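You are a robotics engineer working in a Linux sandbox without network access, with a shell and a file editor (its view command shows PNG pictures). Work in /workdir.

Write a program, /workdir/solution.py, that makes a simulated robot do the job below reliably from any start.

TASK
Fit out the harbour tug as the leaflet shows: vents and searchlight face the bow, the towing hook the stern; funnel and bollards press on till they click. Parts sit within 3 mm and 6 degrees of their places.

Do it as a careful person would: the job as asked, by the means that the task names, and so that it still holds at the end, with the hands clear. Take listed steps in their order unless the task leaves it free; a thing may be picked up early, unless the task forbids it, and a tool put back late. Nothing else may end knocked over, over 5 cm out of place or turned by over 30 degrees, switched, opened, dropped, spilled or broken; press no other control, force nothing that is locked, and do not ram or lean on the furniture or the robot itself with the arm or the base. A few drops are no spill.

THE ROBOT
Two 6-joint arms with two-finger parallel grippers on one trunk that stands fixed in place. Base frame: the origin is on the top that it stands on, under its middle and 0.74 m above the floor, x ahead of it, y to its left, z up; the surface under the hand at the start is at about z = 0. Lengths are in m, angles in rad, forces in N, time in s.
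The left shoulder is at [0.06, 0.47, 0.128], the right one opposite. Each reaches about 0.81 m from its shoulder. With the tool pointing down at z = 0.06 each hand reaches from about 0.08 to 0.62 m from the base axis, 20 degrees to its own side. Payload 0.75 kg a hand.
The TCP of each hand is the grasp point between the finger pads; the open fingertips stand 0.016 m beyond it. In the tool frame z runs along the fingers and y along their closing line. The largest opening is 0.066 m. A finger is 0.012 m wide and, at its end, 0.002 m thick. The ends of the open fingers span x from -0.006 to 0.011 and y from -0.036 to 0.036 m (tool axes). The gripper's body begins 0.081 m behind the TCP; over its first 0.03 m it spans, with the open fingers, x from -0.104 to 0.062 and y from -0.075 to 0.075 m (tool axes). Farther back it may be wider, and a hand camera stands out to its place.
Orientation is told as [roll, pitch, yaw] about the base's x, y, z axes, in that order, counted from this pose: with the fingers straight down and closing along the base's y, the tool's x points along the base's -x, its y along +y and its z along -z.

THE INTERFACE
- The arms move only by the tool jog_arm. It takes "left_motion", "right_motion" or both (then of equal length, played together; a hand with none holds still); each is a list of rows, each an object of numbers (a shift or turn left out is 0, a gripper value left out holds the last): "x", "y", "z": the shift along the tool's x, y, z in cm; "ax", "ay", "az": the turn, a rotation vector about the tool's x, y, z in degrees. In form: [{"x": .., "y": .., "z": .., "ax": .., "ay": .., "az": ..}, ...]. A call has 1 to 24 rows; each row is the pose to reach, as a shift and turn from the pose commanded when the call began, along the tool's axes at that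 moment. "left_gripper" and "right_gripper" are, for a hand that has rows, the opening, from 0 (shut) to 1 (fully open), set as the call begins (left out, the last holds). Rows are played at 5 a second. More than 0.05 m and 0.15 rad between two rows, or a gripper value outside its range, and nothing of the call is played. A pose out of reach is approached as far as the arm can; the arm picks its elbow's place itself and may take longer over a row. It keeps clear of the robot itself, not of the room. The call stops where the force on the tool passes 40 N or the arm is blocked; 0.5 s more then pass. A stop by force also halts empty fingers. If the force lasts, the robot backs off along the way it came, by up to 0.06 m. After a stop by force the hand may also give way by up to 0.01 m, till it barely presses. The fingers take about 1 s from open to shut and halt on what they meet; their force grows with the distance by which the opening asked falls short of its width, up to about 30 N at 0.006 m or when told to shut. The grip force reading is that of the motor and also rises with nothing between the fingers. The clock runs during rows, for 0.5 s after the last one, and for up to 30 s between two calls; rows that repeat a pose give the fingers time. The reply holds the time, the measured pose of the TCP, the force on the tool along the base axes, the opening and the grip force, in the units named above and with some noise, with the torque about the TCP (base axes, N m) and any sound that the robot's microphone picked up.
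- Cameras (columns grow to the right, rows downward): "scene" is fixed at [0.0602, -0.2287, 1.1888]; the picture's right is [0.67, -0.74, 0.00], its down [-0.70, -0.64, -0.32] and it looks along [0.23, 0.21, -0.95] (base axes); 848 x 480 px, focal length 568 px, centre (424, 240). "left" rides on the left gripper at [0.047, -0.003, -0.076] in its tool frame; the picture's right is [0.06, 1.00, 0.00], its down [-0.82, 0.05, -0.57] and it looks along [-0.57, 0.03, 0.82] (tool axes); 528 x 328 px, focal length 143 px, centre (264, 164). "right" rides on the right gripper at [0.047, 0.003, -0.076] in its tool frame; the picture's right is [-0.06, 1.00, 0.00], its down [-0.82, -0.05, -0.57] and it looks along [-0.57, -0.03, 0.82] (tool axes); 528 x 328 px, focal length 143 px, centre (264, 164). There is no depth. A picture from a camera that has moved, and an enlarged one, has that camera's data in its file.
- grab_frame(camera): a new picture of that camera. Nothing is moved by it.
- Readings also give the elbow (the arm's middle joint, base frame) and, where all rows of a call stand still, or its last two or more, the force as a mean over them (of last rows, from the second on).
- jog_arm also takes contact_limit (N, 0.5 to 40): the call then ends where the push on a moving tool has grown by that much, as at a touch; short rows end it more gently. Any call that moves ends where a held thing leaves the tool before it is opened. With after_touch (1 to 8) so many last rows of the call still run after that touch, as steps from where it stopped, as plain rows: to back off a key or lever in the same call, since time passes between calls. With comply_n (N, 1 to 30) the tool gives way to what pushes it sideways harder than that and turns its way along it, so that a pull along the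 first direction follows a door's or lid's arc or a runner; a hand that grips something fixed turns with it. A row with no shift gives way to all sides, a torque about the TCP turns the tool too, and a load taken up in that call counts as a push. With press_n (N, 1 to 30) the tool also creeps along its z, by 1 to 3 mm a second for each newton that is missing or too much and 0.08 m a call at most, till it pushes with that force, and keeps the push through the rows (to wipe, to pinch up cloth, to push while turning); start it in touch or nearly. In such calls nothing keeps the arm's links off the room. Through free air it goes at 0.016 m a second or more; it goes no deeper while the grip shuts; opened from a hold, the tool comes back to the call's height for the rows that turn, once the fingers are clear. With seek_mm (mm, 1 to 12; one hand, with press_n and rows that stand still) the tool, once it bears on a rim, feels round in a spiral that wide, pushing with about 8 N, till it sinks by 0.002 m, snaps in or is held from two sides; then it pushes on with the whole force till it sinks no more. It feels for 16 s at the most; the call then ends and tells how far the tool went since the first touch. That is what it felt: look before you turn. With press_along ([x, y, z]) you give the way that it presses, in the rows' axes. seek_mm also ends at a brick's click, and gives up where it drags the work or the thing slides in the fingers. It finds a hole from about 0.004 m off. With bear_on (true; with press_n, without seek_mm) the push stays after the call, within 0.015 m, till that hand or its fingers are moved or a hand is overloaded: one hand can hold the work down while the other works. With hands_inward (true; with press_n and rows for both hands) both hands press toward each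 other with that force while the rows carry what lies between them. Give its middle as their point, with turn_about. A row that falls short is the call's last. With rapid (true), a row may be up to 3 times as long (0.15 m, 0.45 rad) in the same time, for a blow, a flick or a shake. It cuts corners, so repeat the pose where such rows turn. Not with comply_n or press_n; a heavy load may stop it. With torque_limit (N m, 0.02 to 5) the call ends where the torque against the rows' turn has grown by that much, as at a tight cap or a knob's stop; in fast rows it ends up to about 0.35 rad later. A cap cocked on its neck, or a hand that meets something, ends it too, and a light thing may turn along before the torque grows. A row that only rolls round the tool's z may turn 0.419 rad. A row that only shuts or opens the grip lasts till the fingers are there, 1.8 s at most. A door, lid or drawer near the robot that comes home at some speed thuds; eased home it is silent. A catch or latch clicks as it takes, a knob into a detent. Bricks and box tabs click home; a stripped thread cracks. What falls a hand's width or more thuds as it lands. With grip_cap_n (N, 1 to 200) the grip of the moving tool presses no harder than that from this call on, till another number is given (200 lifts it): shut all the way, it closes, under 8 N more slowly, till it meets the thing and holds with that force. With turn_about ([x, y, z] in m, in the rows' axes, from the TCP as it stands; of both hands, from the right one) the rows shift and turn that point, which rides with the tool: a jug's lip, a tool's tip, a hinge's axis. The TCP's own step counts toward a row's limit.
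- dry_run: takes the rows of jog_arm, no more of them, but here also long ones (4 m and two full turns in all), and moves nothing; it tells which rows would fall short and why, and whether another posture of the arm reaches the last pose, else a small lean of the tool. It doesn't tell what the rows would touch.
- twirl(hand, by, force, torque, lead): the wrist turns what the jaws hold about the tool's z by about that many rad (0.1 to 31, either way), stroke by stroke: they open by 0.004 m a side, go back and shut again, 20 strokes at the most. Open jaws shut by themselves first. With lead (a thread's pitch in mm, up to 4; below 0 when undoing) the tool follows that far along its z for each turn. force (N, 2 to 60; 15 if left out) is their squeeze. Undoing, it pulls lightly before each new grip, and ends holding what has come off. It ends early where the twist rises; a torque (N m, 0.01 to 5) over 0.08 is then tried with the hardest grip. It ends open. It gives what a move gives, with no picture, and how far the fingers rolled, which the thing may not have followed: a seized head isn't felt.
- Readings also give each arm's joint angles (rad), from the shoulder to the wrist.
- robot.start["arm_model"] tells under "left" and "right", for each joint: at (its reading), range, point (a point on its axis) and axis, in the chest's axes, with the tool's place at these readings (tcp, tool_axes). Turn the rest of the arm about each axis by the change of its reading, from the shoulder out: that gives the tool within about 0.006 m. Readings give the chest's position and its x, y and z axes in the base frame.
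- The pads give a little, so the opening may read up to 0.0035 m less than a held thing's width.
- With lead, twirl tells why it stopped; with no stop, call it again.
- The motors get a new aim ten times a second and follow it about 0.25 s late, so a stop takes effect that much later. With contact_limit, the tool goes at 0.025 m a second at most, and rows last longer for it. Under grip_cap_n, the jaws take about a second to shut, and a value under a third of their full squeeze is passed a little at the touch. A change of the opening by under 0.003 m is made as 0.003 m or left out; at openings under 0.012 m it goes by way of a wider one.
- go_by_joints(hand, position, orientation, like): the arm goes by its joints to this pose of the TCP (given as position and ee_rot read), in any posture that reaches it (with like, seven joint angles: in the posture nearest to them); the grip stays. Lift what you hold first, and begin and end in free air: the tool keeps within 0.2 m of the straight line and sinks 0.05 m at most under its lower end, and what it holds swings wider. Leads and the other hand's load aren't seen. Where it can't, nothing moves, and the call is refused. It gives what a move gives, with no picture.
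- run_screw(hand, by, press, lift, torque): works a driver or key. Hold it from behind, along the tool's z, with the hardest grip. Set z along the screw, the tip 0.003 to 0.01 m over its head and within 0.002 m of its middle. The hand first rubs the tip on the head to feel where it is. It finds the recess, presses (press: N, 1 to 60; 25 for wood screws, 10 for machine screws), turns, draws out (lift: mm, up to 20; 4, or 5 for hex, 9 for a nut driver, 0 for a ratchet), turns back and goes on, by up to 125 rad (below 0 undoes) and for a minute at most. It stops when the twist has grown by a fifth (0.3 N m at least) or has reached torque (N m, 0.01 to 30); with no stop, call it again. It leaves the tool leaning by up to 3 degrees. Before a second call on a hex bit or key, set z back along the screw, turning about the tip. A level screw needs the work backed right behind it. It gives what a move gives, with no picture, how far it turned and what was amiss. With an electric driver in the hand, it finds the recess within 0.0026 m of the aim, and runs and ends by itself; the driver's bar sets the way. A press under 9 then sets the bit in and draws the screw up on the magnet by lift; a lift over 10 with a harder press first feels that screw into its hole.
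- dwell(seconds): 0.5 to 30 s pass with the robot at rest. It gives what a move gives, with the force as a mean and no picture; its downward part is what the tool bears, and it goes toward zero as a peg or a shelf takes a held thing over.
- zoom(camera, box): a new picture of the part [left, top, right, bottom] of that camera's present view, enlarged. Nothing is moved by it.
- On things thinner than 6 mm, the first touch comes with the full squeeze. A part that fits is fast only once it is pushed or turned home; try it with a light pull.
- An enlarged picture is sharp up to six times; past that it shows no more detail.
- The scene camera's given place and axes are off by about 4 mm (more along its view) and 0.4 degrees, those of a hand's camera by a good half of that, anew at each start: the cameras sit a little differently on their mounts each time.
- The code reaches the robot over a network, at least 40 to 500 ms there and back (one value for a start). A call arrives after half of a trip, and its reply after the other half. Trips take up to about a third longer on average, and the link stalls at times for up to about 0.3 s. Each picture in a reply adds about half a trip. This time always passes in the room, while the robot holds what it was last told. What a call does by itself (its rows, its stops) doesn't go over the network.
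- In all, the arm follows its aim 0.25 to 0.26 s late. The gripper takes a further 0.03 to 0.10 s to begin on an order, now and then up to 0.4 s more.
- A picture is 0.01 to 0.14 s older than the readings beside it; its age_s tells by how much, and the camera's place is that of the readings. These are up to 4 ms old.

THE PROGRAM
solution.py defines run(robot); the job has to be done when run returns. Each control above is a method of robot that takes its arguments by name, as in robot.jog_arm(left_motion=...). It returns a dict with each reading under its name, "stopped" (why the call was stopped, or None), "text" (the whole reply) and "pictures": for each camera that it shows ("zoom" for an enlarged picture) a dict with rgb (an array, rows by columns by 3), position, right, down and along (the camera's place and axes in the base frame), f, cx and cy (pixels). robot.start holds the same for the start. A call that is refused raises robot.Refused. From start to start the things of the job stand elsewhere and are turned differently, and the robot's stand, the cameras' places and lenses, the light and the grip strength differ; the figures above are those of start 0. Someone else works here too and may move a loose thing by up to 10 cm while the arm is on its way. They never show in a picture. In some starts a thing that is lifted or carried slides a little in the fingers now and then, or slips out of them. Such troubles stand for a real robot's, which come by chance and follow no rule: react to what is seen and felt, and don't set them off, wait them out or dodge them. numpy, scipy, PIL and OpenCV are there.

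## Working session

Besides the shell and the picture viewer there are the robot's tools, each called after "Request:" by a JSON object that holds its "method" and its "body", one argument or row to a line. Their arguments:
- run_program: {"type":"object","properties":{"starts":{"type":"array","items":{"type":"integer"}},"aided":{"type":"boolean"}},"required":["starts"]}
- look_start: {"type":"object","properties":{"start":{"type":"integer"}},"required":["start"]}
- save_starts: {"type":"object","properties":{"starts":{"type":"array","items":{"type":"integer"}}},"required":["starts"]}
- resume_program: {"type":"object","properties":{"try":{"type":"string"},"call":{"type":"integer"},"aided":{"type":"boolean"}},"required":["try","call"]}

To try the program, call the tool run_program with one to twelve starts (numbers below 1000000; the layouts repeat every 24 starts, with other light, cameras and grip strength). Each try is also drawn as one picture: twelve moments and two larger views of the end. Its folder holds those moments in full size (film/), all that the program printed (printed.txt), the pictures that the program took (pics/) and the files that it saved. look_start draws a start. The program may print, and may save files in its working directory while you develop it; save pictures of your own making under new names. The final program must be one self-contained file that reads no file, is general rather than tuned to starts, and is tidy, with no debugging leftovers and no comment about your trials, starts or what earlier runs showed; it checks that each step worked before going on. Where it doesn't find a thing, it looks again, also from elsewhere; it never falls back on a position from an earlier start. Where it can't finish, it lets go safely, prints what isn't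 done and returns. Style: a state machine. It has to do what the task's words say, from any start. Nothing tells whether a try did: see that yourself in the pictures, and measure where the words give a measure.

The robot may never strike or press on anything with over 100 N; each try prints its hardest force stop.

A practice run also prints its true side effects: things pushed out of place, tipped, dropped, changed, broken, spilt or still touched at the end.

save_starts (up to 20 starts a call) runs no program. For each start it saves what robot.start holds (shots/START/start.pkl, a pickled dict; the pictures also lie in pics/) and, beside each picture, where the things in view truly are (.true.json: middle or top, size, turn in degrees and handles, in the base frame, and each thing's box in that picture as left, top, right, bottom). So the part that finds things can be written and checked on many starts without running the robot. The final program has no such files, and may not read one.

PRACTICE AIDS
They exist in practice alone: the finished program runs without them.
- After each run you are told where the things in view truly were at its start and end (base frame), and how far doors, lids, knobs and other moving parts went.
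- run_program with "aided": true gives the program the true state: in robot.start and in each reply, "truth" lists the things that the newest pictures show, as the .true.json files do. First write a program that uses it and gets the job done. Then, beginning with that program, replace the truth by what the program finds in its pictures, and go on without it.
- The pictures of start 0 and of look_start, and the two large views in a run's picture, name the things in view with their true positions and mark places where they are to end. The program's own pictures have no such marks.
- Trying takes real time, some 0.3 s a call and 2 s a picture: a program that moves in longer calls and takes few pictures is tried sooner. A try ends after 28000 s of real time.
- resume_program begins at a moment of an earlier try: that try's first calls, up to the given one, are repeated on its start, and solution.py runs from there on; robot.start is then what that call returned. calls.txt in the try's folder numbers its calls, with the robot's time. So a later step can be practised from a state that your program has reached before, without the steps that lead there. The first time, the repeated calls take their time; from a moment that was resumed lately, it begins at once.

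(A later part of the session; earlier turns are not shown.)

Request:
{"method": "run_program", "body": {
  "starts": [73,79,72,93,39,40,41,53,56,60,61,62]
}}

```text
start 73: the program ran to its end; ended at 1156 s after 849 calls; force stops 0; side effects: none; picture: runs/029_start73/film.png
truly, at the start (base frame, m): ballast weight middle [0.21, 0.341, 0.011], turned 164.0 degrees; drive motor middle [0.057, 0.148, 0.014], turned 134.0 degrees; battery pack middle [0.483, 0.123, 0.013], turned 29.0 degrees; radio receiver middle [0.287, 0.1, 0.011], turned -126.0 degrees; engine casing middle [0.414, 0.354, 0.023], turned 121.0 degrees; cowl vent middle [0.264, 0.341, 0.021], turned -173.0 degrees; cowl vent middle [0.1, 0.348, 0.021], turned 92.0 degrees; deckhouse middle [0.345, -0.264, 0.025], turned -85.0 degrees; wheelhouse middle [0.208, -0.11, 0.02], turned -124.0 degrees; wheelhouse roof middle [0.179, -0.309, 0.01], turned 26.0 degrees; tug searchlight middle [0.22, -0.022, 0.013], turned 93.0 degrees; mast middle [0.552, -0.3, 0.065], turned 1.0 degrees; anchor winch middle [0.429, -0.186, 0.015], turned 47.0 degrees; towing post middle [0.496, -0.016, 0.014], turned -146.0 degrees; lifeboat middle [0.228, 0.248, 0.013], turned 137.0 degrees; funnel middle [0.489, 0.043, 0.016], turned 155.0 degrees
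truly, at the end (base frame, m): drive motor middle [0.37, 0.13, 0.078], turned -90.0 degrees; radio receiver middle [0.37, -0.014, 0.075], turned 90.0 degrees; engine casing middle [0.37, 0.109, 0.087], turned -90.0 degrees; cowl vent middle [0.387, 0.132, 0.121], turned -90.0 degrees; cowl vent middle [0.352, 0.132, 0.121], turned -90.0 degrees; deckhouse middle [0.37, 0.007, 0.089], turned -90.0 degrees; wheelhouse middle [0.37, -0.01, 0.126], turned 90.0 degrees; wheelhouse roof middle [0.37, -0.01, 0.15], turned -90.0 degrees; tug searchlight middle [0.369, -0.011, 0.164], turned -90.0 degrees; mast middle [0.37, -0.06, 0.143], turned -91.0 degrees; anchor winch middle [0.37, -0.105, 0.093], turned -91.0 degrees; towing post middle [0.37, 0.174, 0.092], turned -90.0 degrees; lifeboat middle [0.37, 0.225, 0.091], turned -90.0 degrees; funnel middle [0.37, 0.089, 0.131], turned -145.0 degrees; deck bollard middle [0.41, -0.072, 0.089], turned -158.0 degrees; deck bollard middle [0.333, 0.215, 0.089], turned 176.0 degrees
The tug is fitted out.
fitted 20 time 1155.8 real 1511 cpu 124

start 79: the program ran to its end; ended at 1132 s after 745 calls; force stops 0; side effects: none; picture: runs/029_start79/film.png
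truly, at the start (base frame, m): ballast weight middle [0.14, 0.234, 0.011], turned -35.0 degrees; drive motor middle [0.337, 0.423, 0.014], turned 7.0 degrees; battery pack middle [0.12, -0.15, 0.013], turned -154.0 degrees; radio receiver middle [0.088, -0.243, 0.011], turned 82.0 degrees; engine casing middle [0.286, 0.304, 0.023], turned 73.0 degrees; cowl vent middle [0.026, 0.187, 0.021], turned -28.0 degrees; cowl vent middle [0.155, 0.334, 0.021], turned -108.0 degrees; deckhouse middle [0.3, -0.248, 0.025], turned 72.0 degrees; wheelhouse middle [0.164, 0.004, 0.02], turned -56.0 degrees; wheelhouse roof middle [0.412, -0.036, 0.01], turned 115.0 degrees; tug searchlight middle [0.399, -0.243, 0.013], turned 29.0 degrees; mast middle [0.358, 0.039, 0.065], turned 44.0 degrees; anchor winch middle [0.169, -0.225, 0.015], turned 126.0 degrees; towing post middle [0.166, 0.069, 0.014], turned -125.0 degrees; lifeboat middle [0.401, 0.187, 0.013], turned 93.0 degrees; funnel middle [0.214, 0.445, 0.016], turned 0.0 degrees
truly, at the end (base frame, m): ballast weight middle [0.27, 0.088, 0.075], turned -90.0 degrees; battery pack middle [0.27, 0.028, 0.077], turned -90.0 degrees; engine casing middle [0.27, 0.109, 0.087], turned -90.0 degrees; cowl vent middle [0.287, 0.132, 0.121], turned -90.0 degrees; cowl vent middle [0.251, 0.132, 0.121], turned -91.0 degrees; deckhouse middle [0.27, 0.007, 0.089], turned -90.0 degrees; wheelhouse middle [0.27, -0.009, 0.126], turned -90.0 degrees; wheelhouse roof middle [0.269, -0.009, 0.15], turned 90.0 degrees; tug searchlight middle [0.269, -0.009, 0.164], turned -89.0 degrees; mast middle [0.27, -0.06, 0.143], turned -90.0 degrees; anchor winch middle [0.27, -0.105, 0.093], turned 90.0 degrees; towing post middle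 [0.27, 0.174, 0.092], turned -90.0 degrees; lifeboat middle [0.27, 0.225, 0.091], turned 90.0 degrees; funnel middle [0.27, 0.089, 0.131], turned -151.0 degrees; deck bollard middle [0.31, -0.072, 0.089], turned -155.0 degrees; deck bollard middle [0.23, -0.072, 0.089], turned -72.0 degrees
The tug is fitted out.
fitted 20 time 1131.5 real 1446 cpu 107

start 72: the program ran to its end; ended at 1200 s after 759 calls; force stops 0; side effects: none; picture: runs/029_start72/film.png
truly, at the start (base frame, m): ballast weight middle [0.018, 0.192, 0.011], turned -165.0 degrees; drive motor middle [0.306, 0.299, 0.014], turned -124.0 degrees; battery pack middle [0.329, -0.242, 0.013], turned 24.0 degrees; radio receiver middle [0.201, 0.097, 0.011], turned -62.0 degrees; engine casing middle [0.361, 0.419, 0.023], turned 109.0 degrees; cowl vent middle [0.075, 0.16, 0.021], turned -115.0 degrees; cowl vent middle [0.468, 0.276, 0.021], turned -164.0 degrees; deckhouse middle [0.553, -0.135, 0.025], turned -80.0 degrees; wheelhouse middle [0.54, -0.328, 0.02], turned -83.0 degrees; wheelhouse roof middle [0.331, -0.337, 0.01], turned 64.0 degrees; tug searchlight middle [0.018, -0.122, 0.013], turned -95.0 degrees; anchor winch middle [0.205, -0.11, 0.015], turned 132.0 degrees; towing post middle [0.526, 0.216, 0.014], turned -101.0 degrees; lifeboat middle [0.524, 0.418, 0.013], turned -30.0 degrees; funnel middle [0.169, 0.249, 0.016], turned 69.0 degrees; deck bollard middle [0.16, -0.008, 0.008], turned 118.0 degrees
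truly, at the end (base frame, m): engine casing middle [0.37, 0.108, 0.087], turned -90.0 degrees; cowl vent middle [0.388, 0.132, 0.121], turned -90.0 degrees; cowl vent middle [0.352, 0.132, 0.121], turned -90.0 degrees; deckhouse middle [0.369, 0.007, 0.089], turned -90.0 degrees; wheelhouse middle [0.369, -0.009, 0.126], turned 90.0 degrees; wheelhouse roof middle [0.37, -0.008, 0.15], turned -90.0 degrees; tug searchlight middle [0.37, -0.009, 0.164], turned -90.0 degrees; mast middle [0.37, -0.06, 0.143], turned -90.0 degrees; anchor winch middle [0.37, -0.105, 0.093], turned -90.0 degrees; towing post middle [0.37, 0.174, 0.092], turned -90.0 degrees; lifeboat middle [0.37, 0.225, 0.091], turned -90.0 degrees; funnel middle [0.37, 0.088, 0.131], turned -170.0 degrees; deck bollard middle [0.41, -0.072, 0.089], turned -150.0 degrees; deck bollard middle [0.407, 0.215, 0.089], turned -164.0 degrees; deck bollard middle [0.33, -0.072, 0.089], turned -40.0 degrees; deck bollard middle [0.333, 0.215, 0.089], turned -19.0 degrees
The tug is fitted out.
fitted 20 time 1200.0 real 1492 cpu 104

start 93: the program ran to its end; ended at 1289 s after 824 calls; force stops 0; side effects: none; picture: runs/029_start93/film.png
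truly, at the start (base frame, m): ballast weight middle [0.181, 0.107, 0.011], turned 39.0 degrees; drive motor middle [0.466, 0.267, 0.014], turned 175.0 degrees; battery pack middle [0.506, -0.098, 0.013], turned -120.0 degrees; radio receiver middle [0.227, -0.015, 0.011], turned 16.0 degrees; engine casing middle [0.332, 0.342, 0.023], turned -40.0 degrees; cowl vent middle [0.054, 0.23, 0.021], turned -136.0 degrees; cowl vent middle [0.223, 0.354, 0.021], turned -167.0 degrees; deckhouse middle [0.058, -0.254, 0.025], turned -179.0 degrees; wheelhouse middle [0.271, -0.125, 0.02], turned -80.0 degrees; wheelhouse roof middle [0.538, -0.252, 0.01], turned -162.0 degrees; tug searchlight middle [0.269, -0.26, 0.013], turned -74.0 degrees; mast middle [0.527, 0.078, 0.065], turned -34.0 degrees; anchor winch middle [0.36, -0.29, 0.015], turned 27.0 degrees; towing post middle [0.131, 0.191, 0.014], turned -139.0 degrees; lifeboat middle [0.558, 0.382, 0.013], turned 33.0 degrees; funnel middle [0.275, 0.1, 0.016], turned -94.0 degrees
truly, at the end (base frame, m): engine casing middle [0.37, 0.108, 0.087], turned -90.0 degrees; cowl vent middle [0.387, 0.131, 0.121], turned -90.0 degrees; cowl vent middle [0.352, 0.131, 0.121], turned -90.0 degrees; deckhouse middle [0.369, 0.007, 0.089], turned -90.0 degrees; wheelhouse middle [0.369, -0.009, 0.126], turned -90.0 degrees; wheelhouse roof middle [0.369, -0.01, 0.15], turned -90.0 degrees; tug searchlight middle [0.368, -0.011, 0.164], turned -90.0 degrees; mast middle [0.37, -0.06, 0.143], turned 90.0 degrees; anchor winch middle [0.37, -0.105, 0.093], turned -90.0 degrees; towing post middle [0.37, 0.174, 0.092], turned -90.0 degrees; lifeboat middle [0.37, 0.225, 0.091], turned 90.0 degrees; funnel middle [0.37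, 0.088, 0.131], turned 163.0 degrees; deck bollard middle [0.333, 0.215, 0.089], turned -47.0 degrees; deck bollard middle [0.41, -0.072, 0.089], turned -152.0 degrees; deck bollard middle [0.407, 0.215, 0.089], turned 158.0 degrees; deck bollard middle [0.33, -0.072, 0.089], turned -33.0 degrees
The tug is fitted out.
fitted 20 time 1288.7 real 1784 cpu 289

start 39: the program ran to its end; ended at 1257 s after 788 calls; force stops 0; side effects: none; picture: runs/029_start39/film.png
truly, at the start (base frame, m): ballast weight middle [0.246, 0.3, 0.011], turned -18.0 degrees; drive motor middle [0.048, 0.079, 0.014], turned 48.0 degrees; battery pack middle [0.253, 0.201, 0.013], turned 167.0 degrees; radio receiver middle [0.255, -0.31, 0.011], turned 92.0 degrees; engine casing middle [0.451, 0.073, 0.023], turned 102.0 degrees; cowl vent middle [0.433, 0.21, 0.021], turned 167.0 degrees; cowl vent middle [0.18, 0.286, 0.021], turned 90.0 degrees; deckhouse middle [0.325, -0.278, 0.025], turned 82.0 degrees; wheelhouse middle [0.045, -0.247, 0.02], turned 7.0 degrees; wheelhouse roof middle [0.2, -0.214, 0.01], turned -113.0 degrees; tug searchlight middle [0.13, -0.215, 0.013], turned 177.0 degrees; mast middle [0.17, -0.315, 0.065], turned -129.0 degrees; anchor winch middle [0.379, -0.377, 0.015], turned -104.0 degrees; towing post middle [0.167, 0.245, 0.014], turned 111.0 degrees; lifeboat middle [0.443, 0.261, 0.013], turned -177.0 degrees; funnel middle [0.165, 0.045, 0.016], turned 63.0 degrees
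truly, at the end (base frame, m): ballast weight middle [0.32, 0.038, 0.075], turned 90.0 degrees; drive motor middle [0.32, 0.08, 0.078], turned 90.0 degrees; battery pack middle [0.32, -0.022, 0.077], turned 90.0 degrees; radio receiver middle [0.32, -0.064, 0.075], turned -90.0 degrees; engine casing middle [0.32, 0.058, 0.087], turned -90.0 degrees; cowl vent middle [0.338, 0.081, 0.121], turned -90.0 degrees; cowl vent middle [0.302, 0.081, 0.121], turned -90.0 degrees; deckhouse middle [0.319, -0.043, 0.089], turned -90.0 degrees; wheelhouse middle [0.319, -0.059, 0.126], turned -90.0 degrees; wheelhouse roof middle [0.319, -0.06, 0.15], turned -90.0 degrees; tug searchlight middle [0.319, -0.06, 0.164], turned -90.0 degrees; mast middle [0.32, -0.11, 0.143], turned -89.0 degrees; anchor winch middle [0.32, -0.155, 0.093], turned 90.0 degrees; towing post middle [0.32, 0.124, 0.092], turned -90.0 degrees; lifeboat middle [0.32, 0.175, 0.091], turned 90.0 degrees; funnel middle [0.32, 0.038, 0.131], turned -171.0 degrees
The tug is fitted out.
fitted 20 time 1256.5 real 1573 cpu 106

start 40: the program ran to its end; ended at 1302 s after 861 calls; force stops 0; side effects: none; picture: runs/029_start40/film.png
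truly, at the start (base frame, m): ballast weight middle [0.213, -0.066, 0.011], turned 11.0 degrees; drive motor middle [0.07, 0.15, 0.014], turned -20.0 degrees; battery pack middle [0.208, -0.202, 0.013], turned -18.0 degrees; radio receiver middle [0.208, 0.003, 0.011], turned 96.0 degrees; engine casing middle [0.335, 0.217, 0.023], turned -76.0 degrees; cowl vent middle [0.139, -0.132, 0.021], turned 123.0 degrees; cowl vent middle [0.459, 0.073, 0.021], turned -116.0 degrees; deckhouse middle [0.064, -0.225, 0.025], turned 154.0 degrees; wheelhouse middle [0.167, -0.287, 0.02], turned 126.0 degrees; wheelhouse roof middle [0.452, -0.144, 0.01], turned 15.0 degrees; tug searchlight middle [0.361, -0.392, 0.013], turned 49.0 degrees; mast middle [0.383, -0.328, 0.065], turned 67.0 degrees; anchor winch middle [0.093, -0.076, 0.015], turned -15.0 degrees; towing post middle [0.082, 0.031, 0.014], turned 9.0 degrees; lifeboat middle [0.204, 0.154, 0.013], turned -170.0 degrees; funnel middle [0.426, -0.054, 0.016], turned 117.0 degrees
truly, at the end (base frame, m): drive motor middle [0.32, 0.03, 0.078], turned -90.0 degrees; engine casing middle [0.32, 0.008, 0.087], turned -90.0 degrees; cowl vent middle [0.301, 0.031, 0.121], turned -90.0 degrees; cowl vent middle [0.338, 0.032, 0.121], turned -90.0 degrees; deckhouse middle [0.319, -0.093, 0.089], turned -90.0 degrees; wheelhouse middle [0.319, -0.109, 0.126], turned -90.0 degrees; wheelhouse roof middle [0.319, -0.109, 0.15], turned -90.0 degrees; tug searchlight middle [0.319, -0.11, 0.164], turned -90.0 degrees; mast middle [0.32, -0.16, 0.143], turned -91.0 degrees; anchor winch middle [0.32, -0.205, 0.093], turned 90.0 degrees; towing post middle [0.32, 0.074, 0.092], turned -90.0 degrees; lifeboat middle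 [0.32, 0.125, 0.091], turned -90.0 degrees; funnel middle [0.32, -0.012, 0.131], turned -113.0 degrees; deck bollard middle [0.357, 0.115, 0.089], turned -176.0 degrees; deck bollard middle [0.283, 0.115, 0.089], turned 12.0 degrees; deck bollard middle [0.36, -0.172, 0.089], turned 160.0 degrees
The tug is fitted out.
fitted 20 time 1302.1 real 1629 cpu 103

start 41: the program ran to its end; ended at 1024 s after 837 calls; force stops 0; side effects: none; picture: runs/029_start41/film.png
truly, at the start (base frame, m): ballast weight middle [0.194, -0.03, 0.011], turned -23.0 degrees; drive motor middle [0.1, 0.251, 0.014], turned -112.0 degrees; battery pack middle [0.451, -0.162, 0.013], turned -31.0 degrees; radio receiver middle [0.472, 0.028, 0.011], turned 78.0 degrees; engine casing middle [0.355, 0.265, 0.023], turned -74.0 degrees; cowl vent middle [0.408, 0.4, 0.021], turned 107.0 degrees; cowl vent middle [0.27, 0.264, 0.021], turned 155.0 degrees; deckhouse middle [0.462, -0.353, 0.025], turned -30.0 degrees; wheelhouse middle [0.158, -0.227, 0.02], turned 121.0 degrees; wheelhouse roof middle [0.141, -0.334, 0.01], turned 29.0 degrees; tug searchlight middle [0.448, -0.113, 0.013], turned 72.0 degrees; mast middle [0.249, -0.225, 0.065], turned 8.0 degrees; anchor winch middle [0.131, -0.132, 0.015], turned 171.0 degrees; towing post middle [0.477, -0.037, 0.014], turned 166.0 degrees; lifeboat middle [0.135, 0.336, 0.013], turned -154.0 degrees; funnel middle [0.438, 0.148, 0.016], turned -103.0 degrees
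truly, at the end (base frame, m): ballast weight middle [0.32, 0.038, 0.075], turned 90.0 degrees; drive motor middle [0.32, 0.08, 0.078], turned 90.0 degrees; engine casing middle [0.32, 0.058, 0.087], turned -90.0 degrees; cowl vent middle [0.302, 0.081, 0.121], turned -89.0 degrees; cowl vent middle [0.338, 0.081, 0.121], turned -90.0 degrees; deckhouse middle [0.319, -0.043, 0.089], turned -90.0 degrees; wheelhouse middle [0.319, -0.059, 0.126], turned -90.0 degrees; wheelhouse roof middle [0.32, -0.059, 0.15], turned -90.0 degrees; tug searchlight middle [0.32, -0.06, 0.164], turned -89.0 degrees; mast middle [0.32, -0.11, 0.143], turned 91.0 degrees; anchor winch middle [0.32, -0.155, 0.093], turned -90.0 degrees; towing post middle [0.32, 0.124, 0.092], turned -90.0 degrees; lifeboat middle [0.32, 0.175, 0.091], turned -90.0 degrees; funnel middle [0.32, 0.038, 0.131], turned 40.0 degrees; deck bollard middle [0.283, 0.165, 0.089], turned 20.0 degrees; deck bollard middle [0.36, -0.122, 0.089], turned -150.0 degrees
The tug is fitted out.
fitted 20 time 1023.7 real 1370 cpu 107

start 53: the program ran to its end; ended at 1083 s after 801 calls; force stops 0; side effects: none; picture: runs/029_start53/film.png
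truly, at the start (base frame, m): ballast weight middle [0.157, -0.073, 0.011], turned -103.0 degrees; drive motor middle [0.35, 0.221, 0.014], turned 114.0 degrees; battery pack middle [0.208, 0.014, 0.013], turned -19.0 degrees; radio receiver middle [0.223, -0.073, 0.011], turned 62.0 degrees; engine casing middle [0.445, 0.07, 0.023], turned -19.0 degrees; cowl vent middle [0.293, 0.262, 0.021], turned -63.0 degrees; cowl vent middle [0.046, 0.12, 0.021], turned -10.0 degrees; deckhouse middle [0.078, -0.279, 0.025], turned 69.0 degrees; wheelhouse middle [0.303, -0.481, 0.02], turned 23.0 degrees; wheelhouse roof middle [0.434, -0.249, 0.01], turned 34.0 degrees; tug searchlight middle [0.091, -0.047, 0.013], turned 166.0 degrees; mast middle [0.268, -0.317, 0.065], turned -152.0 degrees; anchor winch middle [0.241, -0.254, 0.015], turned -22.0 degrees; towing post middle [0.221, -0.125, 0.014], turned -34.0 degrees; lifeboat middle [0.088, 0.187, 0.013], turned -151.0 degrees; funnel middle [0.193, 0.171, 0.016], turned 10.0 degrees
truly, at the end (base frame, m): ballast weight middle [0.32, -0.013, 0.075], turned -90.0 degrees; battery pack middle [0.32, -0.072, 0.077], turned 90.0 degrees; radio receiver middle [0.32, -0.113, 0.075], turned -90.0 degrees; engine casing middle [0.319, 0.009, 0.087], turned -90.0 degrees; cowl vent middle [0.337, 0.033, 0.121], turned -90.0 degrees; cowl vent middle [0.301, 0.033, 0.121], turned -90.0 degrees; deckhouse middle [0.319, -0.093, 0.089], turned -90.0 degrees; wheelhouse middle [0.319, -0.109, 0.126], turned 90.0 degrees; wheelhouse roof middle [0.319, -0.11, 0.15], turned 90.0 degrees; tug searchlight middle [0.319, -0.11, 0.164], turned -90.0 degrees; mast middle [0.32, -0.16, 0.143], turned 89.0 degrees; anchor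 winch middle [0.32, -0.205, 0.093], turned -90.0 degrees; towing post middle [0.32, 0.074, 0.092], turned -90.0 degrees; lifeboat middle [0.32, 0.125, 0.091], turned -90.0 degrees; funnel middle [0.319, -0.011, 0.131], turned -155.0 degrees; deck bollard middle [0.28, -0.172, 0.089], turned -62.0 degrees
The tug is fitted out.
fitted 20 time 1083.2 real 1393 cpu 107

start 56: the program ran to its end; ended at 1045 s after 780 calls; force stops 0; side effects: none; picture: runs/029_start56/film.png
truly, at the start (base frame, m): ballast weight middle [0.078, -0.078, 0.011], turned -67.0 degrees; drive motor middle [0.517, 0.038, 0.014], turned 159.0 degrees; battery pack middle [0.26, -0.082, 0.013], turned -123.0 degrees; radio receiver middle [0.239, -0.001, 0.011], turned -52.0 degrees; engine casing middle [0.395, 0.362, 0.023], turned -102.0 degrees; cowl vent middle [0.224, 0.292, 0.021], turned -137.0 degrees; cowl vent middle [0.477, 0.158, 0.021], turned 157.0 degrees; deckhouse middle [0.49, -0.063, 0.025], turned 17.0 degrees; wheelhouse middle [0.414, -0.364, 0.02], turned 37.0 degrees; wheelhouse roof middle [0.32, -0.336, 0.01], turned 136.0 degrees; tug searchlight middle [0.21, -0.194, 0.013], turned -75.0 degrees; mast middle [0.454, -0.223, 0.065], turned 89.0 degrees; anchor winch middle [0.145, -0.266, 0.015], turned -90.0 degrees; towing post middle [0.145, 0.146, 0.014], turned 61.0 degrees; lifeboat middle [0.481, 0.299, 0.013], turned -106.0 degrees; funnel middle [0.254, 0.166, 0.016], turned 2.0 degrees
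truly, at the end (base frame, m): ballast weight middle [0.37, 0.037, 0.075], turned 90.0 degrees; radio receiver middle [0.37, -0.064, 0.075], turned -90.0 degrees; engine casing middle [0.37, 0.059, 0.087], turned -90.0 degrees; cowl vent middle [0.388, 0.082, 0.121], turned -90.0 degrees; cowl vent middle [0.351, 0.082, 0.121], turned -90.0 degrees; deckhouse middle [0.369, -0.043, 0.089], turned -90.0 degrees; wheelhouse middle [0.369, -0.06, 0.126], turned -90.0 degrees; wheelhouse roof middle [0.369, -0.06, 0.15], turned 90.0 degrees; tug searchlight middle [0.368, -0.061, 0.164], turned -90.0 degrees; mast middle [0.37, -0.11, 0.143], turned -90.0 degrees; anchor winch middle [0.37, -0.155, 0.093], turned -90.0 degrees; towing post middle [0.37, 0.124, 0.092], turned -90.0 degrees; lifeboat middle [0.37, 0.175, 0.091], turned -90.0 degrees; funnel middle [0.37, 0.039, 0.131], turned 139.0 degrees; deck bollard middle [0.33, -0.122, 0.089], turned -65.0 degrees; deck bollard middle [0.407, 0.165, 0.089], turned -154.0 degrees
The tug is fitted out.
fitted 20 time 1045.0 real 1375 cpu 105

start 60: the program ran to its end; ended at 1392 s after 1054 calls; force stops 0; side effects: none; picture: runs/029_start60/film.png
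truly, at the start (base frame, m): ballast weight middle [0.15, -0.06, 0.011], turned 86.0 degrees; drive motor middle [0.472, -0.003, 0.014], turned 143.0 degrees; battery pack middle [0.415, -0.286, 0.013], turned 146.0 degrees; radio receiver middle [0.263, -0.214, 0.011], turned 18.0 degrees; engine casing middle [0.356, 0.339, 0.023], turned -25.0 degrees; cowl vent middle [0.185, 0.289, 0.021], turned -29.0 degrees; cowl vent middle [0.224, -0.023, 0.021], turned 135.0 degrees; deckhouse middle [0.509, -0.144, 0.025], turned -26.0 degrees; wheelhouse middle [0.25, -0.297, 0.02], turned 176.0 degrees; wheelhouse roof middle [0.422, -0.423, 0.01], turned 172.0 degrees; tug searchlight middle [0.309, -0.249, 0.013], turned 8.0 degrees; mast middle [0.234, -0.096, 0.065], turned -9.0 degrees; anchor winch middle [0.111, -0.237, 0.015], turned -59.0 degrees; towing post middle [0.193, 0.226, 0.014], turned -131.0 degrees; lifeboat middle [0.291, 0.185, 0.013], turned -28.0 degrees; funnel middle [0.507, 0.178, 0.016], turned -147.0 degrees
truly, at the end (base frame, m): ballast weight middle [0.37, -0.013, 0.075], turned -90.0 degrees; drive motor middle [0.37, 0.029, 0.078], turned 90.0 degrees; radio receiver middle [0.37, -0.113, 0.075], turned -90.0 degrees; engine casing middle [0.37, 0.009, 0.087], turned -90.0 degrees; cowl vent middle [0.387, 0.033, 0.121], turned -90.0 degrees; cowl vent middle [0.352, 0.032, 0.121], turned -90.0 degrees; deckhouse middle [0.37, -0.092, 0.089], turned -90.0 degrees; wheelhouse middle [0.37, -0.108, 0.126], turned 90.0 degrees; wheelhouse roof middle [0.371, -0.107, 0.15], turned -90.0 degrees; tug searchlight middle [0.371, -0.107, 0.164], turned -90.0 degrees; mast middle [0.37, -0.16, 0.143], turned 88.0 degrees; anchor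 winch middle [0.37, -0.205, 0.093], turned -90.0 degrees; towing post middle [0.37, 0.074, 0.092], turned -90.0 degrees; lifeboat middle [0.37, 0.125, 0.091], turned 90.0 degrees; funnel middle [0.37, -0.011, 0.131], turned -162.0 degrees; deck bollard middle [0.41, -0.172, 0.089], turned -173.0 degrees
The tug is fitted out.
fitted 20 time 1391.8 real 1810 cpu 148

start 61: the program ran to its end; ended at 1281 s after 945 calls; force stops 0; side effects: none; picture: runs/029_start61/film.png
truly, at the start (base frame, m): ballast weight middle [0.036, -0.264, 0.011], turned 150.0 degrees; drive motor middle [0.228, 0.075, 0.014], turned 138.0 degrees; battery pack middle [0.49, -0.204, 0.013], turned -177.0 degrees; radio receiver middle [0.273, -0.529, 0.011], turned 19.0 degrees; engine casing middle [0.125, 0.115, 0.023], turned 74.0 degrees; cowl vent middle [0.32, 0.263, 0.021], turned -172.0 degrees; cowl vent middle [0.171, -0.15, 0.021], turned 101.0 degrees; deckhouse middle [0.426, -0.503, 0.025], turned 112.0 degrees; wheelhouse middle [0.049, -0.166, 0.02], turned 93.0 degrees; wheelhouse roof middle [0.522, -0.285, 0.01], turned -169.0 degrees; tug searchlight middle [0.191, -0.215, 0.013], turned 15.0 degrees; mast middle [0.534, -0.407, 0.065], turned -162.0 degrees; anchor winch middle [0.178, -0.387, 0.015], turned -17.0 degrees; towing post middle [0.518, 0.095, 0.014], turned -146.0 degrees; lifeboat middle [0.478, 0.041, 0.013], turned -5.0 degrees; funnel middle [0.288, 0.008, 0.016], turned -101.0 degrees
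truly, at the end (base frame, m): engine casing middle [0.369, -0.091, 0.087], turned -90.0 degrees; cowl vent middle [0.351, -0.068, 0.121], turned -90.0 degrees; cowl vent middle [0.387, -0.068, 0.121], turned -90.0 degrees; deckhouse middle [0.369, -0.193, 0.089], turned -90.0 degrees; wheelhouse middle [0.37, -0.209, 0.126], turned -90.0 degrees; wheelhouse roof middle [0.37, -0.208, 0.15], turned -90.0 degrees; tug searchlight middle [0.37, -0.209, 0.164], turned -90.0 degrees; mast middle [0.37, -0.26, 0.143], turned -90.0 degrees; anchor winch middle [0.37, -0.305, 0.093], turned -90.0 degrees; towing post middle [0.37, -0.026, 0.092], turned -90.0 degrees; lifeboat middle [0.37, 0.025, 0.091], turned -90.0 degrees; funnel middle [0.369, -0.111, 0.131], turned -80.0 degrees; deck bollard middle [0.333, 0.015, 0.089], turned 175.0 degrees; deck bollard middle [0.407, 0.015, 0.089], turned -172.0 degrees; deck bollard middle [0.41, -0.272, 0.089], turned -34.0 degrees; deck bollard middle [0.33, -0.272, 0.089], turned -161.0 degrees
The tug is fitted out.
fitted 20 time 1281.0 real 1647 cpu 133

start 62: the program ran to its end; ended at 1224 s after 873 calls; force stops 0; side effects: none; picture: runs/029_start62/film.png
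truly, at the start (base frame, m): ballast weight middle [0.245, 0.342, 0.011], turned 33.0 degrees; drive motor middle [0.247, 0.157, 0.014], turned 3.0 degrees; battery pack middle [0.295, -0.201, 0.013], turned 86.0 degrees; radio receiver middle [0.15, -0.05, 0.011], turned 81.0 degrees; engine casing middle [0.121, 0.302, 0.023], turned 97.0 degrees; cowl vent middle [0.441, 0.233, 0.021], turned 131.0 degrees; cowl vent middle [0.15, 0.183, 0.021], turned 39.0 degrees; deckhouse middle [0.273, -0.337, 0.025], turned 89.0 degrees; wheelhouse middle [0.26, 0.057, 0.02], turned -132.0 degrees; wheelhouse roof middle [0.64, -0.238, 0.01], turned -129.0 degrees; tug searchlight middle [0.086, -0.081, 0.013], turned -22.0 degrees; mast middle [0.472, -0.3, 0.065], turned -97.0 degrees; anchor winch middle [0.0, -0.207, 0.015], turned -63.0 degrees; towing post middle [0.314, 0.249, 0.014], turned 126.0 degrees; lifeboat middle [0.484, 0.125, 0.013], turned 97.0 degrees; funnel middle [0.476, -0.121, 0.016], turned -165.0 degrees
truly, at the end (base frame, m): engine casing middle [0.37, 0.008, 0.087], turned -90.0 degrees; cowl vent middle [0.352, 0.031, 0.121], turned -90.0 degrees; cowl vent middle [0.388, 0.031, 0.121], turned -91.0 degrees; deckhouse middle [0.37, -0.093, 0.089], turned -90.0 degrees; wheelhouse middle [0.37, -0.109, 0.126], turned -90.0 degrees; wheelhouse roof middle [0.369, -0.109, 0.15], turned -90.0 degrees; tug searchlight middle [0.369, -0.109, 0.164], turned -91.0 degrees; mast middle [0.37, -0.16, 0.143], turned 89.0 degrees; anchor winch middle [0.37, -0.205, 0.093], turned -90.0 degrees; towing post middle [0.37, 0.074, 0.092], turned -90.0 degrees; lifeboat middle [0.37, 0.125, 0.091], turned -90.0 degrees; funnel middle [0.37, -0.012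, 0.131], turned -141.0 degrees; deck bollard middle [0.41, -0.172, 0.089], turned -143.0 degrees; deck bollard middle [0.33, -0.172, 0.089], turned -40.0 degrees; deck bollard middle [0.407, 0.115, 0.089], turned 162.0 degrees; deck bollard middle [0.333, 0.115, 0.089], turned 154.0 degrees
The tug is fitted out.
fitted 20 time 1223.4 real 1542 cpu 118
```

```bash
cd /workdir; for d in runs/029_*; do echo "== $d"; cat $d/events.txt | cut -c1-140 | head -14; done
```

```text
== runs/029_start39

== runs/029_start40
233s look_about battery pack
== runs/029_start41
310s    grasp False deckhouse w 66.0 of 58.0
312s look_about deckhouse
575s    click False bollard F 38
== runs/029_start53
166s thud in carry ballast weight
166s TROUBLE carry ballast weight stopped in row 5 (right hand): the held thing left the tool; the commanded pose is now the measured one
167s find_dropped ballast weight
174s look_about ballast weight
341s TROUBLE carry engine casing stopped in row 4 (left hand): the held thing left the tool; the commanded pose is now the measured one
342s find_dropped engine casing
347s look_about engine casing
== runs/029_start56
160s look_about ballast weight
== runs/029_start60

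== runs/029_start61
466s    click False bollard F 35
496s    click False bollard F 32
610s    click False bollard F 32
627s look_about bollard
== runs/029_start62
354s    grasp False bollard w 27.7 of 12.0
357s look_about bollard
648s    HEAR False insert
== runs/029_start72

== runs/029_start73

== runs/029_start79
398s    #106 seated False engine casing sup0.65 n336 tint0.86 sh0.83 s305 [-1.2 -2.1 -0.9 -0.1 -0.  -0.1] v [-1069.  -361. -1048.]
== runs/029_start93
```

View /workdir/runs/029_start60/film.png

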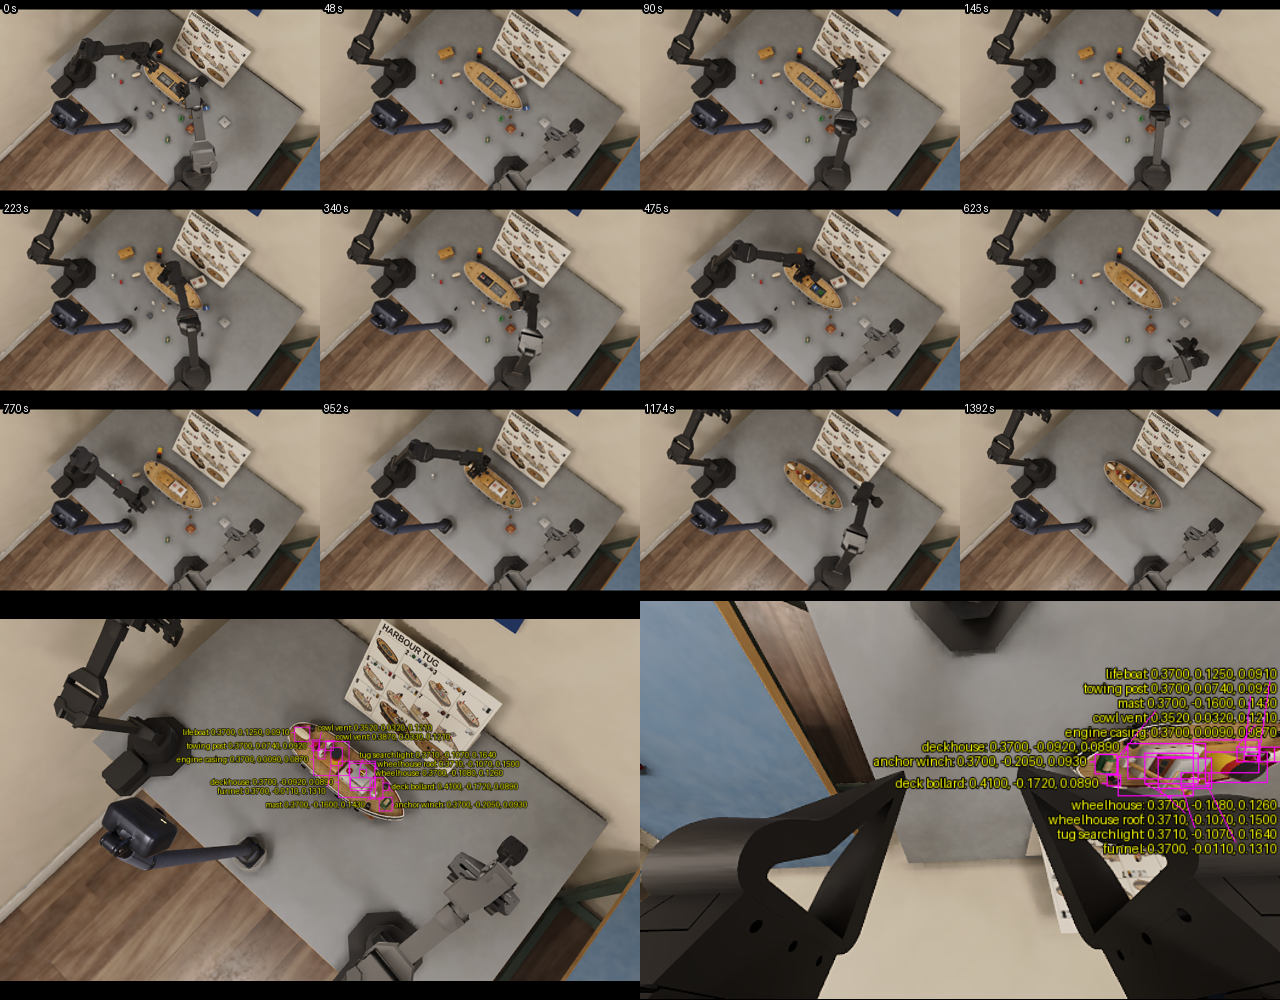

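```bash
cd /workdir && ls runs/029_start93; for s in 93 56; do echo == $s; awk '/approach.*(deckhouse|wheelhouse|searchlight)/{p=1} /approach.*(bollard|mast|vent)/{p=0} p' runs/029_start$s/log.txt | awk '/ insert @/{q=1} / choose @/{q=0} q||/ground/' | grep -v -E "hull surprise|insert @|verify @|bear " | cut -c1-135; done
```

```text
calls.txt
ck
d
events.txt
film
film.png
log.txt
moves.pkl
pics
printed.txt
solution.py
== 93
 391.3    ground [ 0.   0.1  0.7  0.1  0.  -0. ]
 393.3       move [ 1.1 -1.1 -0.7 -0.3  0.  -0.1]  
 394.3       move [ 0.3 -0.7 -0.9 -0.1  0.   0.1]  
 395.2       move [-0.2  0.5  1.3  0.  -0.1 -0.1]  
 396.5       move [ 0.1 -0.5 -0.7 -0.   0.3  0.3] push 2 [4.8, 6.4, 7.4]
 397.9       move [-0.  -0.7  5.4  0.3 -0.1 -0.1] push 7 [-10.6, -15.7, 16.8]
 397.9    #108 grip sup0.90 n435 tint0.59 sh1.00 s491 [-0.1 -0.  -0.6  0.2  8.5 -0.2] w 57.0
 399.6       move [ 0.9 -0.6 -2.2 -0.4  0.1 -0.2]  
 399.6    TRY deckhouse False 1 [ 0.6  1.8 22.9  8.3  0.4  0.3] rise 29.8 lean 8
 399.6    #109 grip sup0.87 n462 tint0.60 sh1.00 s470 [ 0.3  0.  -0.2 -0.   0.9  0. ] w 57.0
 400.9       move [-0.7 -0.8 -1.8  0.  -0.1  0.1]  
 401.9 carry @250
 405.5 align @251
 405.5    #110 grip sup0.88 n464 tint0.79 sh1.00 s562 [-0.   0.1 -0.1 -0.3 -0.  -0.1] w 57.0
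 405.5 set_down @253
 407.1       move [ 1.7 -0.2 -0.8 -0.1 -0.2  0.3]  
 408.2       move [ 0.4  0.2  1.1 -0.1 -0.2 -0.3] push 1 [2.0, -3.4, 17.3]
 409.2       move [ 0.7  0.3  0.1  0.  -0.1 -0. ] push 0 [2.5, 7.2, 2.1]
 412.0       move [-0.2  0.1  0.4  0.3 -0.1 -0.4]  
 427.4    ground [ 0.  -0.1  0.9  0.   0.  -0. ]
 429.3       move [ 1.  -0.9 -1.6 -0.1  0.2 -0.2]  
 430.2       move [ 0.7 -0.7 -0.1 -0.1 -0.2 -0. ]  
 431.3       move [ 0.3 -0.5  0.   0.1 -0.   0. ]  
 432.6       move [ 0.2  0.1 -7.  -0.7  0.3  0. ] push 2 [1.6, 1.7, 4.2]
 434.2       move [-0.5  0.  -1.  -0.2 -0.   0. ] push 9 [-7.4, -9.9, 11.5]
 434.2    #115 grip sup0.89 n446 tint0.57 sh1.00 s502 [ 0.  -0.  -0.1 -0.1  0.8  0.1] w 57.0
 434.2    TRY deckhouse True 1 [-0.5 -0.1 -1.  -0.1  0.2 -0.1] rise -0.8 lean 7
 435.5       move [-0.6 -0.1  0.1 -0.1  0.1 -0.1] push 2 [-10.7, -14.7, 0.6]
 438.1       move [ 1.1  0.9  3.3  0.3 -0.4 -0.2]  
 439.2       move [ 0.3  0.1 -0.4 -0.   0.   0.2]  
 440.8       move [-0.4 -0.1  0.2 -0.2  0.2  0.1]  
 440.8    ground [ 0.2  0.  -0.1  0.  -0.  -0. ]
 440.8    #117 seated True deckhouse sup0.92 n456 tint0.82 sh1.00 s604 [-0.3 -0.   0.1  0.1  0.1  0. ] v [-2321. -1265. -2322.]
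 445.1    ground [ 0.  -0.1 -0.3 -0.   0.  -0.1]
 447.3    ground [ 0.7  0.2  0.3  0.1 -0.1 -0.1]
1087.1    ground [-0.6 -0.1 -0.1 -0.   0.1 -0. ]
1089.6       move [-0.1 -0.4 -1.1 -0.  -0.1 -0.1]  
1090.7       move [-0.4 -0.  -2.6 -0.1  0.1  0.1] push 2 [-4.9, -9.8, 3.2]
1092.2       move [-0.1 -0.2 -0.3 -0.   0.   0. ] push 7 [-4.5, -6.7, 5.2]
1092.2    #223 grip sup0.78 n524 tint0.64 sh1.00 s332 [ 0.   0.  -0.  -0.1  0.2 -0.1] w 42.9
1092.2    TRY wheelhouse True 1 [-0.5 -0.3 -0.2 -0.2 -0.1  0.1] rise -0.1 lean 15
1093.5       move [-0.4  0.   0.1 -0.1  0.1 -0. ] push 2 [-8.8, -15.4, -0.3]
1096.4       move [ 0.3  0.6 -1.2 -0.   0.   0. ]  
1097.3       move [ 0.3  0.3  0.7  0.2 -0.1  0. ]  
1098.7       move [ 0.7 -0.2  6.   0.5 -0.1 -0.1]  
1098.7    ground [ 0.   0.3 -0.7  0.   0.   0. ]
1098.7    #226 seated True wheelhouse sup0.86 n473 tint0.80 sh1.00 s370 [-0.4  0.  -1.4  0.   0.1  0.1] v [-371.]
1102.5    ground [ 0.2 -0.7  0.4  0.4 -0.1  0.1]
1121.6    ground [-1.2 -1.1 -0.4  0.3  0.1 -0.1]
1123.8       move [ 0.9  1.4  0.5 -0.1 -0.   0. ]  
1124.8       move [-0.2 -0.3 -0.2 -0.  -0.  -0. ]  
1126.1       move [-0.1  0.4 -1.   0.1  0.1 -0. ] push 2 [-0.9, -2.6, 6.0]
1127.6       move [-0.  -0.1  0.3  0.3 -0.1 -0.2] push 7 [6.0, 8.0, 15.6]
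1127.6    #234 grip sup0.77 n347 tint0.66 sh1.00 s104 [-0.1 -0.1  0.   0.1  0.4  0. ] w 53.2
1127.6    TRY wheelhouse roof True 1 [-0.1  0.5  0.3  0.  -0.1 -0.2] rise 0.4 lean 16
1129.2       move [-0.1  0.4  0.3  0.2 -0.1 -0.2] push 2 [6.4, 7.8, 0.0]
1132.2       move [0.5 1.  0.1 0.2 0.  0.1]  
1132.2    ground [-0.3 -0.8 -0.2  0.1 -0.1 -0.4]
1132.2    #237 seated True wheelhouse roof sup0.81 n346 tint0.85 sh1.00 s159 [-0.4 -0.4 -0.6  0.   0.  -0. ] v [-219.]
1134.6    ground [ 0.8 -1.3 -0.3  0.1 -0.1 -0.5]
1150.6    ground [-1.  -1.   0.3 -0.   0.1 -0.4]
1153.0       move [ 1.3 -0.2  0.1  0.1  0.2 -0.1]  
1154.2       move [ 1.1 -0.3 -0.8  0.  -0.1 -0.2]  
1155.1       move [ 0.1 -0.6  1.3  0.1 -0.1 -0.1]  
1156.0       move [-0.2 -0.6  4.1  0.4 -0.3 -0.1] push 2 [12.8, 16.6, 9.9]
1157.0       move [-0.2 -0.3  0.6  0.  -0.   0. ]  
1157.0    TRY searchlight False 1 [-0.3 -0.7 12.7  0.4 -0.3 -0.1] rise 12.8 lean 13
1157.0    #245 grip sup0.75 n256 tint0.44 sh0.99 s66 [ 0.1 -0.  -0.5  0.1  0.3  0.1] w 13.5
1158.4       move [-0.5  0.7  0.3  0.1  0.   0. ]  
1159.3       move [-0.4 -0.6  0.4 -0.2  0.1  0. ]  
1160.4       move [-0.6 -0.5 -3.6 -0.2  0.1  0.1] push 2 [13.8, 19.2, 8.0]
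1161.7       move [-0.2 -0.1 -1.5 -0.1  0.1  0. ] push 7 [-4.2, -5.7, 9.2]
1161.7    #246 grip sup0.74 n230 tint0.50 sh0.95 s63 [ 0.1 -0.  -0.1  0.1  0.3 -0.2] w 13.5
1161.7    TRY searchlight True 2 [-0.6 -0.4 -1.4 -0.6  0.1  0.3] rise -1.3 lean 13
1163.0       move [-0.9 -0.7  0.2 -0.   0.  -0. ] push 2 [-10.6, -13.2, -1.6]
1165.9       move [-0.  -0.1  0.6  0.1 -0.1 -0. ]  
1167.2       move [-0.7 -0.8  0.8  0.1 -0.  -0. ]  
1167.2    ground [-1.2 -1.4 -0.1 -0.1  0.1 -0.2]
1167.2    #249 seated True searchlight sup0.77 n255 tint0.70 sh0.97 s93 [-0.4 -0.6 -1.   0.   0.1 -0.1] v [-155.  -55. -172.]
== 56
 325.3    ground [-0.3  0.1  0.4  0.   0.  -0. ]
 326.8       move [-0.1 -1.3 -1.8 -0.2  0.   0.1]  
 327.6       move [-0.3 -0.3  0.  -0.1  0.  -0.5]  
 328.6       move [-0.3 -0.7 -3.2 -0.1  0.1  0. ] push 2 [3.6, 5.4, 3.5]
 329.9       move [ 0.3  0.2 -0.5  0.1 -0.   0.2] push 7 [4.7, 9.1, 22.1]
 329.9    #110 grip sup0.84 n491 tint0.50 sh1.00 s397 [-0.   0.  -0.  -0.  -0.   0.1] w 58.6
 329.9    TRY deckhouse True 1 [-0.1 -0.6 -0.4 -0.   0.1  0.2] rise -0.4 lean 11
 330.9       move [ 0.1 -0.8  0.1 -0.1  0.1 -0.1] push 2 [-8.5, -15.1, -0.8]
 334.0       move [ 0.4 -0.6 -0.8  0.2  0.3  0. ]  
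 334.0    ground [ 0.1 -0.  -0.2 -0.  -0.   0. ]
 334.0    #112 seated True deckhouse sup0.87 n472 tint0.70 sh1.00 s477 [-0.4 -0.4 -0.   0.1  0.1  0. ] v [-1413.  -692. -1392.]
 341.6    ground [-0.1  0.1 -0.  -0.  -0.  -0. ]
 348.4    ground [-0.1 -0.2 -0.4 -0.  -0.   0. ]
 887.2    ground [-0.9 -1.1 -0.2 -0.2  0.2  0.2]
 889.1       move [ 1.2  2.1 -0.7 -0.1  0.  -0. ]  
 890.1       move [ 0.4  0.8 -1.3 -0.1  0.1 -0.1]  
 890.9       move [-0.   0.6 -0.7  0.   0.  -0.1]  
 891.9       move [-0.2  0.2 -1.   0.2 -0.2 -0.1] push 2 [8.3, 11.9, 3.4]
 893.0       move [ 0.4  0.5 -0.1  0.2 -0.1 -0. ] push 7 [-2.8, -4.1, 11.0]
 893.0    #216 grip sup0.70 n656 tint0.43 sh1.00 s252 [-0.1 -0.  -0.   0.  -0.5  0. ] w 43.0
 893.0    TRY wheelhouse True 1 [ 0.1  0.9 -0.1  0.4  0.3 -0.1] rise 0.2 lean 0
 894.2       move [ 0.2  0.9  0.   0.  -0.  -0. ] push 2 [9.2, 14.0, 2.0]
 897.5       move [-0.3 -0.5  0.2 -0.  -0.   0. ]  
 897.5    ground [-0.2  0.2 -0.   0.1  0.1  0.1]
 897.5    #219 seated True wheelhouse sup0.77 n637 tint0.76 sh1.00 s400 [-0.5 -0.4  0.2 -0.   0.3 -0.1] v [-456.]
 901.1    ground [-0.8 -1.7  0.  -0.1  0.1  0.2]
 922.2    ground [-0.3 -0.2  0.  -0.1  0.1  0. ]
 924.1       move [ 0.5  2.1 -0.5  0.2 -0.  -0. ]  
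 925.1       move [ 0.2  0.3 -0.9 -0.1  0.  -0. ]  
 926.1       move [-0.  -0.4 -1.  -0.4  0.   0. ] push 2 [9.9, 13.5, 3.9]
 927.1       move [ 0.2  0.5 -0.   0.1  0.  -0. ] push 7 [1.5, 3.4, 13.5]
 927.1    #227 grip sup0.72 n347 tint0.39 sh1.00 s77 [-0.  -0.  -0.1  0.   0.  -0. ] w 53.3
 927.1    TRY wheelhouse roof True 1 [ 0.2 -0.   0.  -0.2  0.1  0. ] rise 0.2 lean 1
 928.3       move [-0.1 -0.6  0.3 -0.1  0.1 -0. ] push 2 [-7.0, -10.3, -5.7]
 932.0       move [ 0.5  0.6 -0.   0.1 -0.1  0.1]  
 932.0    ground [ 0.3  0.1 -0.2  0.  -0.1 -0. ]
 932.0    #230 seated True wheelhouse roof sup0.77 n352 tint0.80 sh1.00 s131 [-0.7 -0.  -0.3  0.2  0.  -0. ] v [-248.]
 939.9    ground [-0.8 -0.2 -0.1 -0.1  0.1 -0.1]
 958.7    ground [-1.5 -0.7  0.3  0.4  0.4  0.1]
 960.6       move [ 1.3  0.8  0.9 -0.  -0.1 -0.3]  
 961.6       move [ 0.6  0.8 -1.3 -0.2  0.   0.1]  
 962.6       move [-0.3  0.1 -0.2  0.1 -0.1  0.1]  
 963.8       move [ 0.5  0.2 -0.1  0.   0.1  0. ] push 2 [-4.7, -6.0, -2.5]
 965.0       move [-0.  -0.4 -1.8 -0.1 -0.1  0. ] push 7 [3.8, 5.6, 8.5]
 965.0    #238 grip sup0.79 n216 tint0.41 sh0.95 s57 [ 0.3 -0.  -0.5  0.4  0.6 -0. ] w 13.7
 965.0    TRY searchlight True 1 [ 0.6 -0.9 -1.4 -0.7 -0.4  0. ] rise -1.2 lean 6
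 966.0       move [ 1.1  0.1  0.2 -0.   0.  -0.1] push 2 [-9.0, -12.5, -4.4]
 969.7       move [-0.1  0.8 -0.8  0.1 -0.2 -0.1]  
 969.7    ground [-0.4 -0.4  0.  -0.  -0.  -0.2]
 969.7    #241 seated True searchlight sup0.77 n253 tint0.65 sh0.97 s85 [-0.4 -0.5 -0.9 -0.2 -0.  -0.1] v [-164.  -61. -164.]
```

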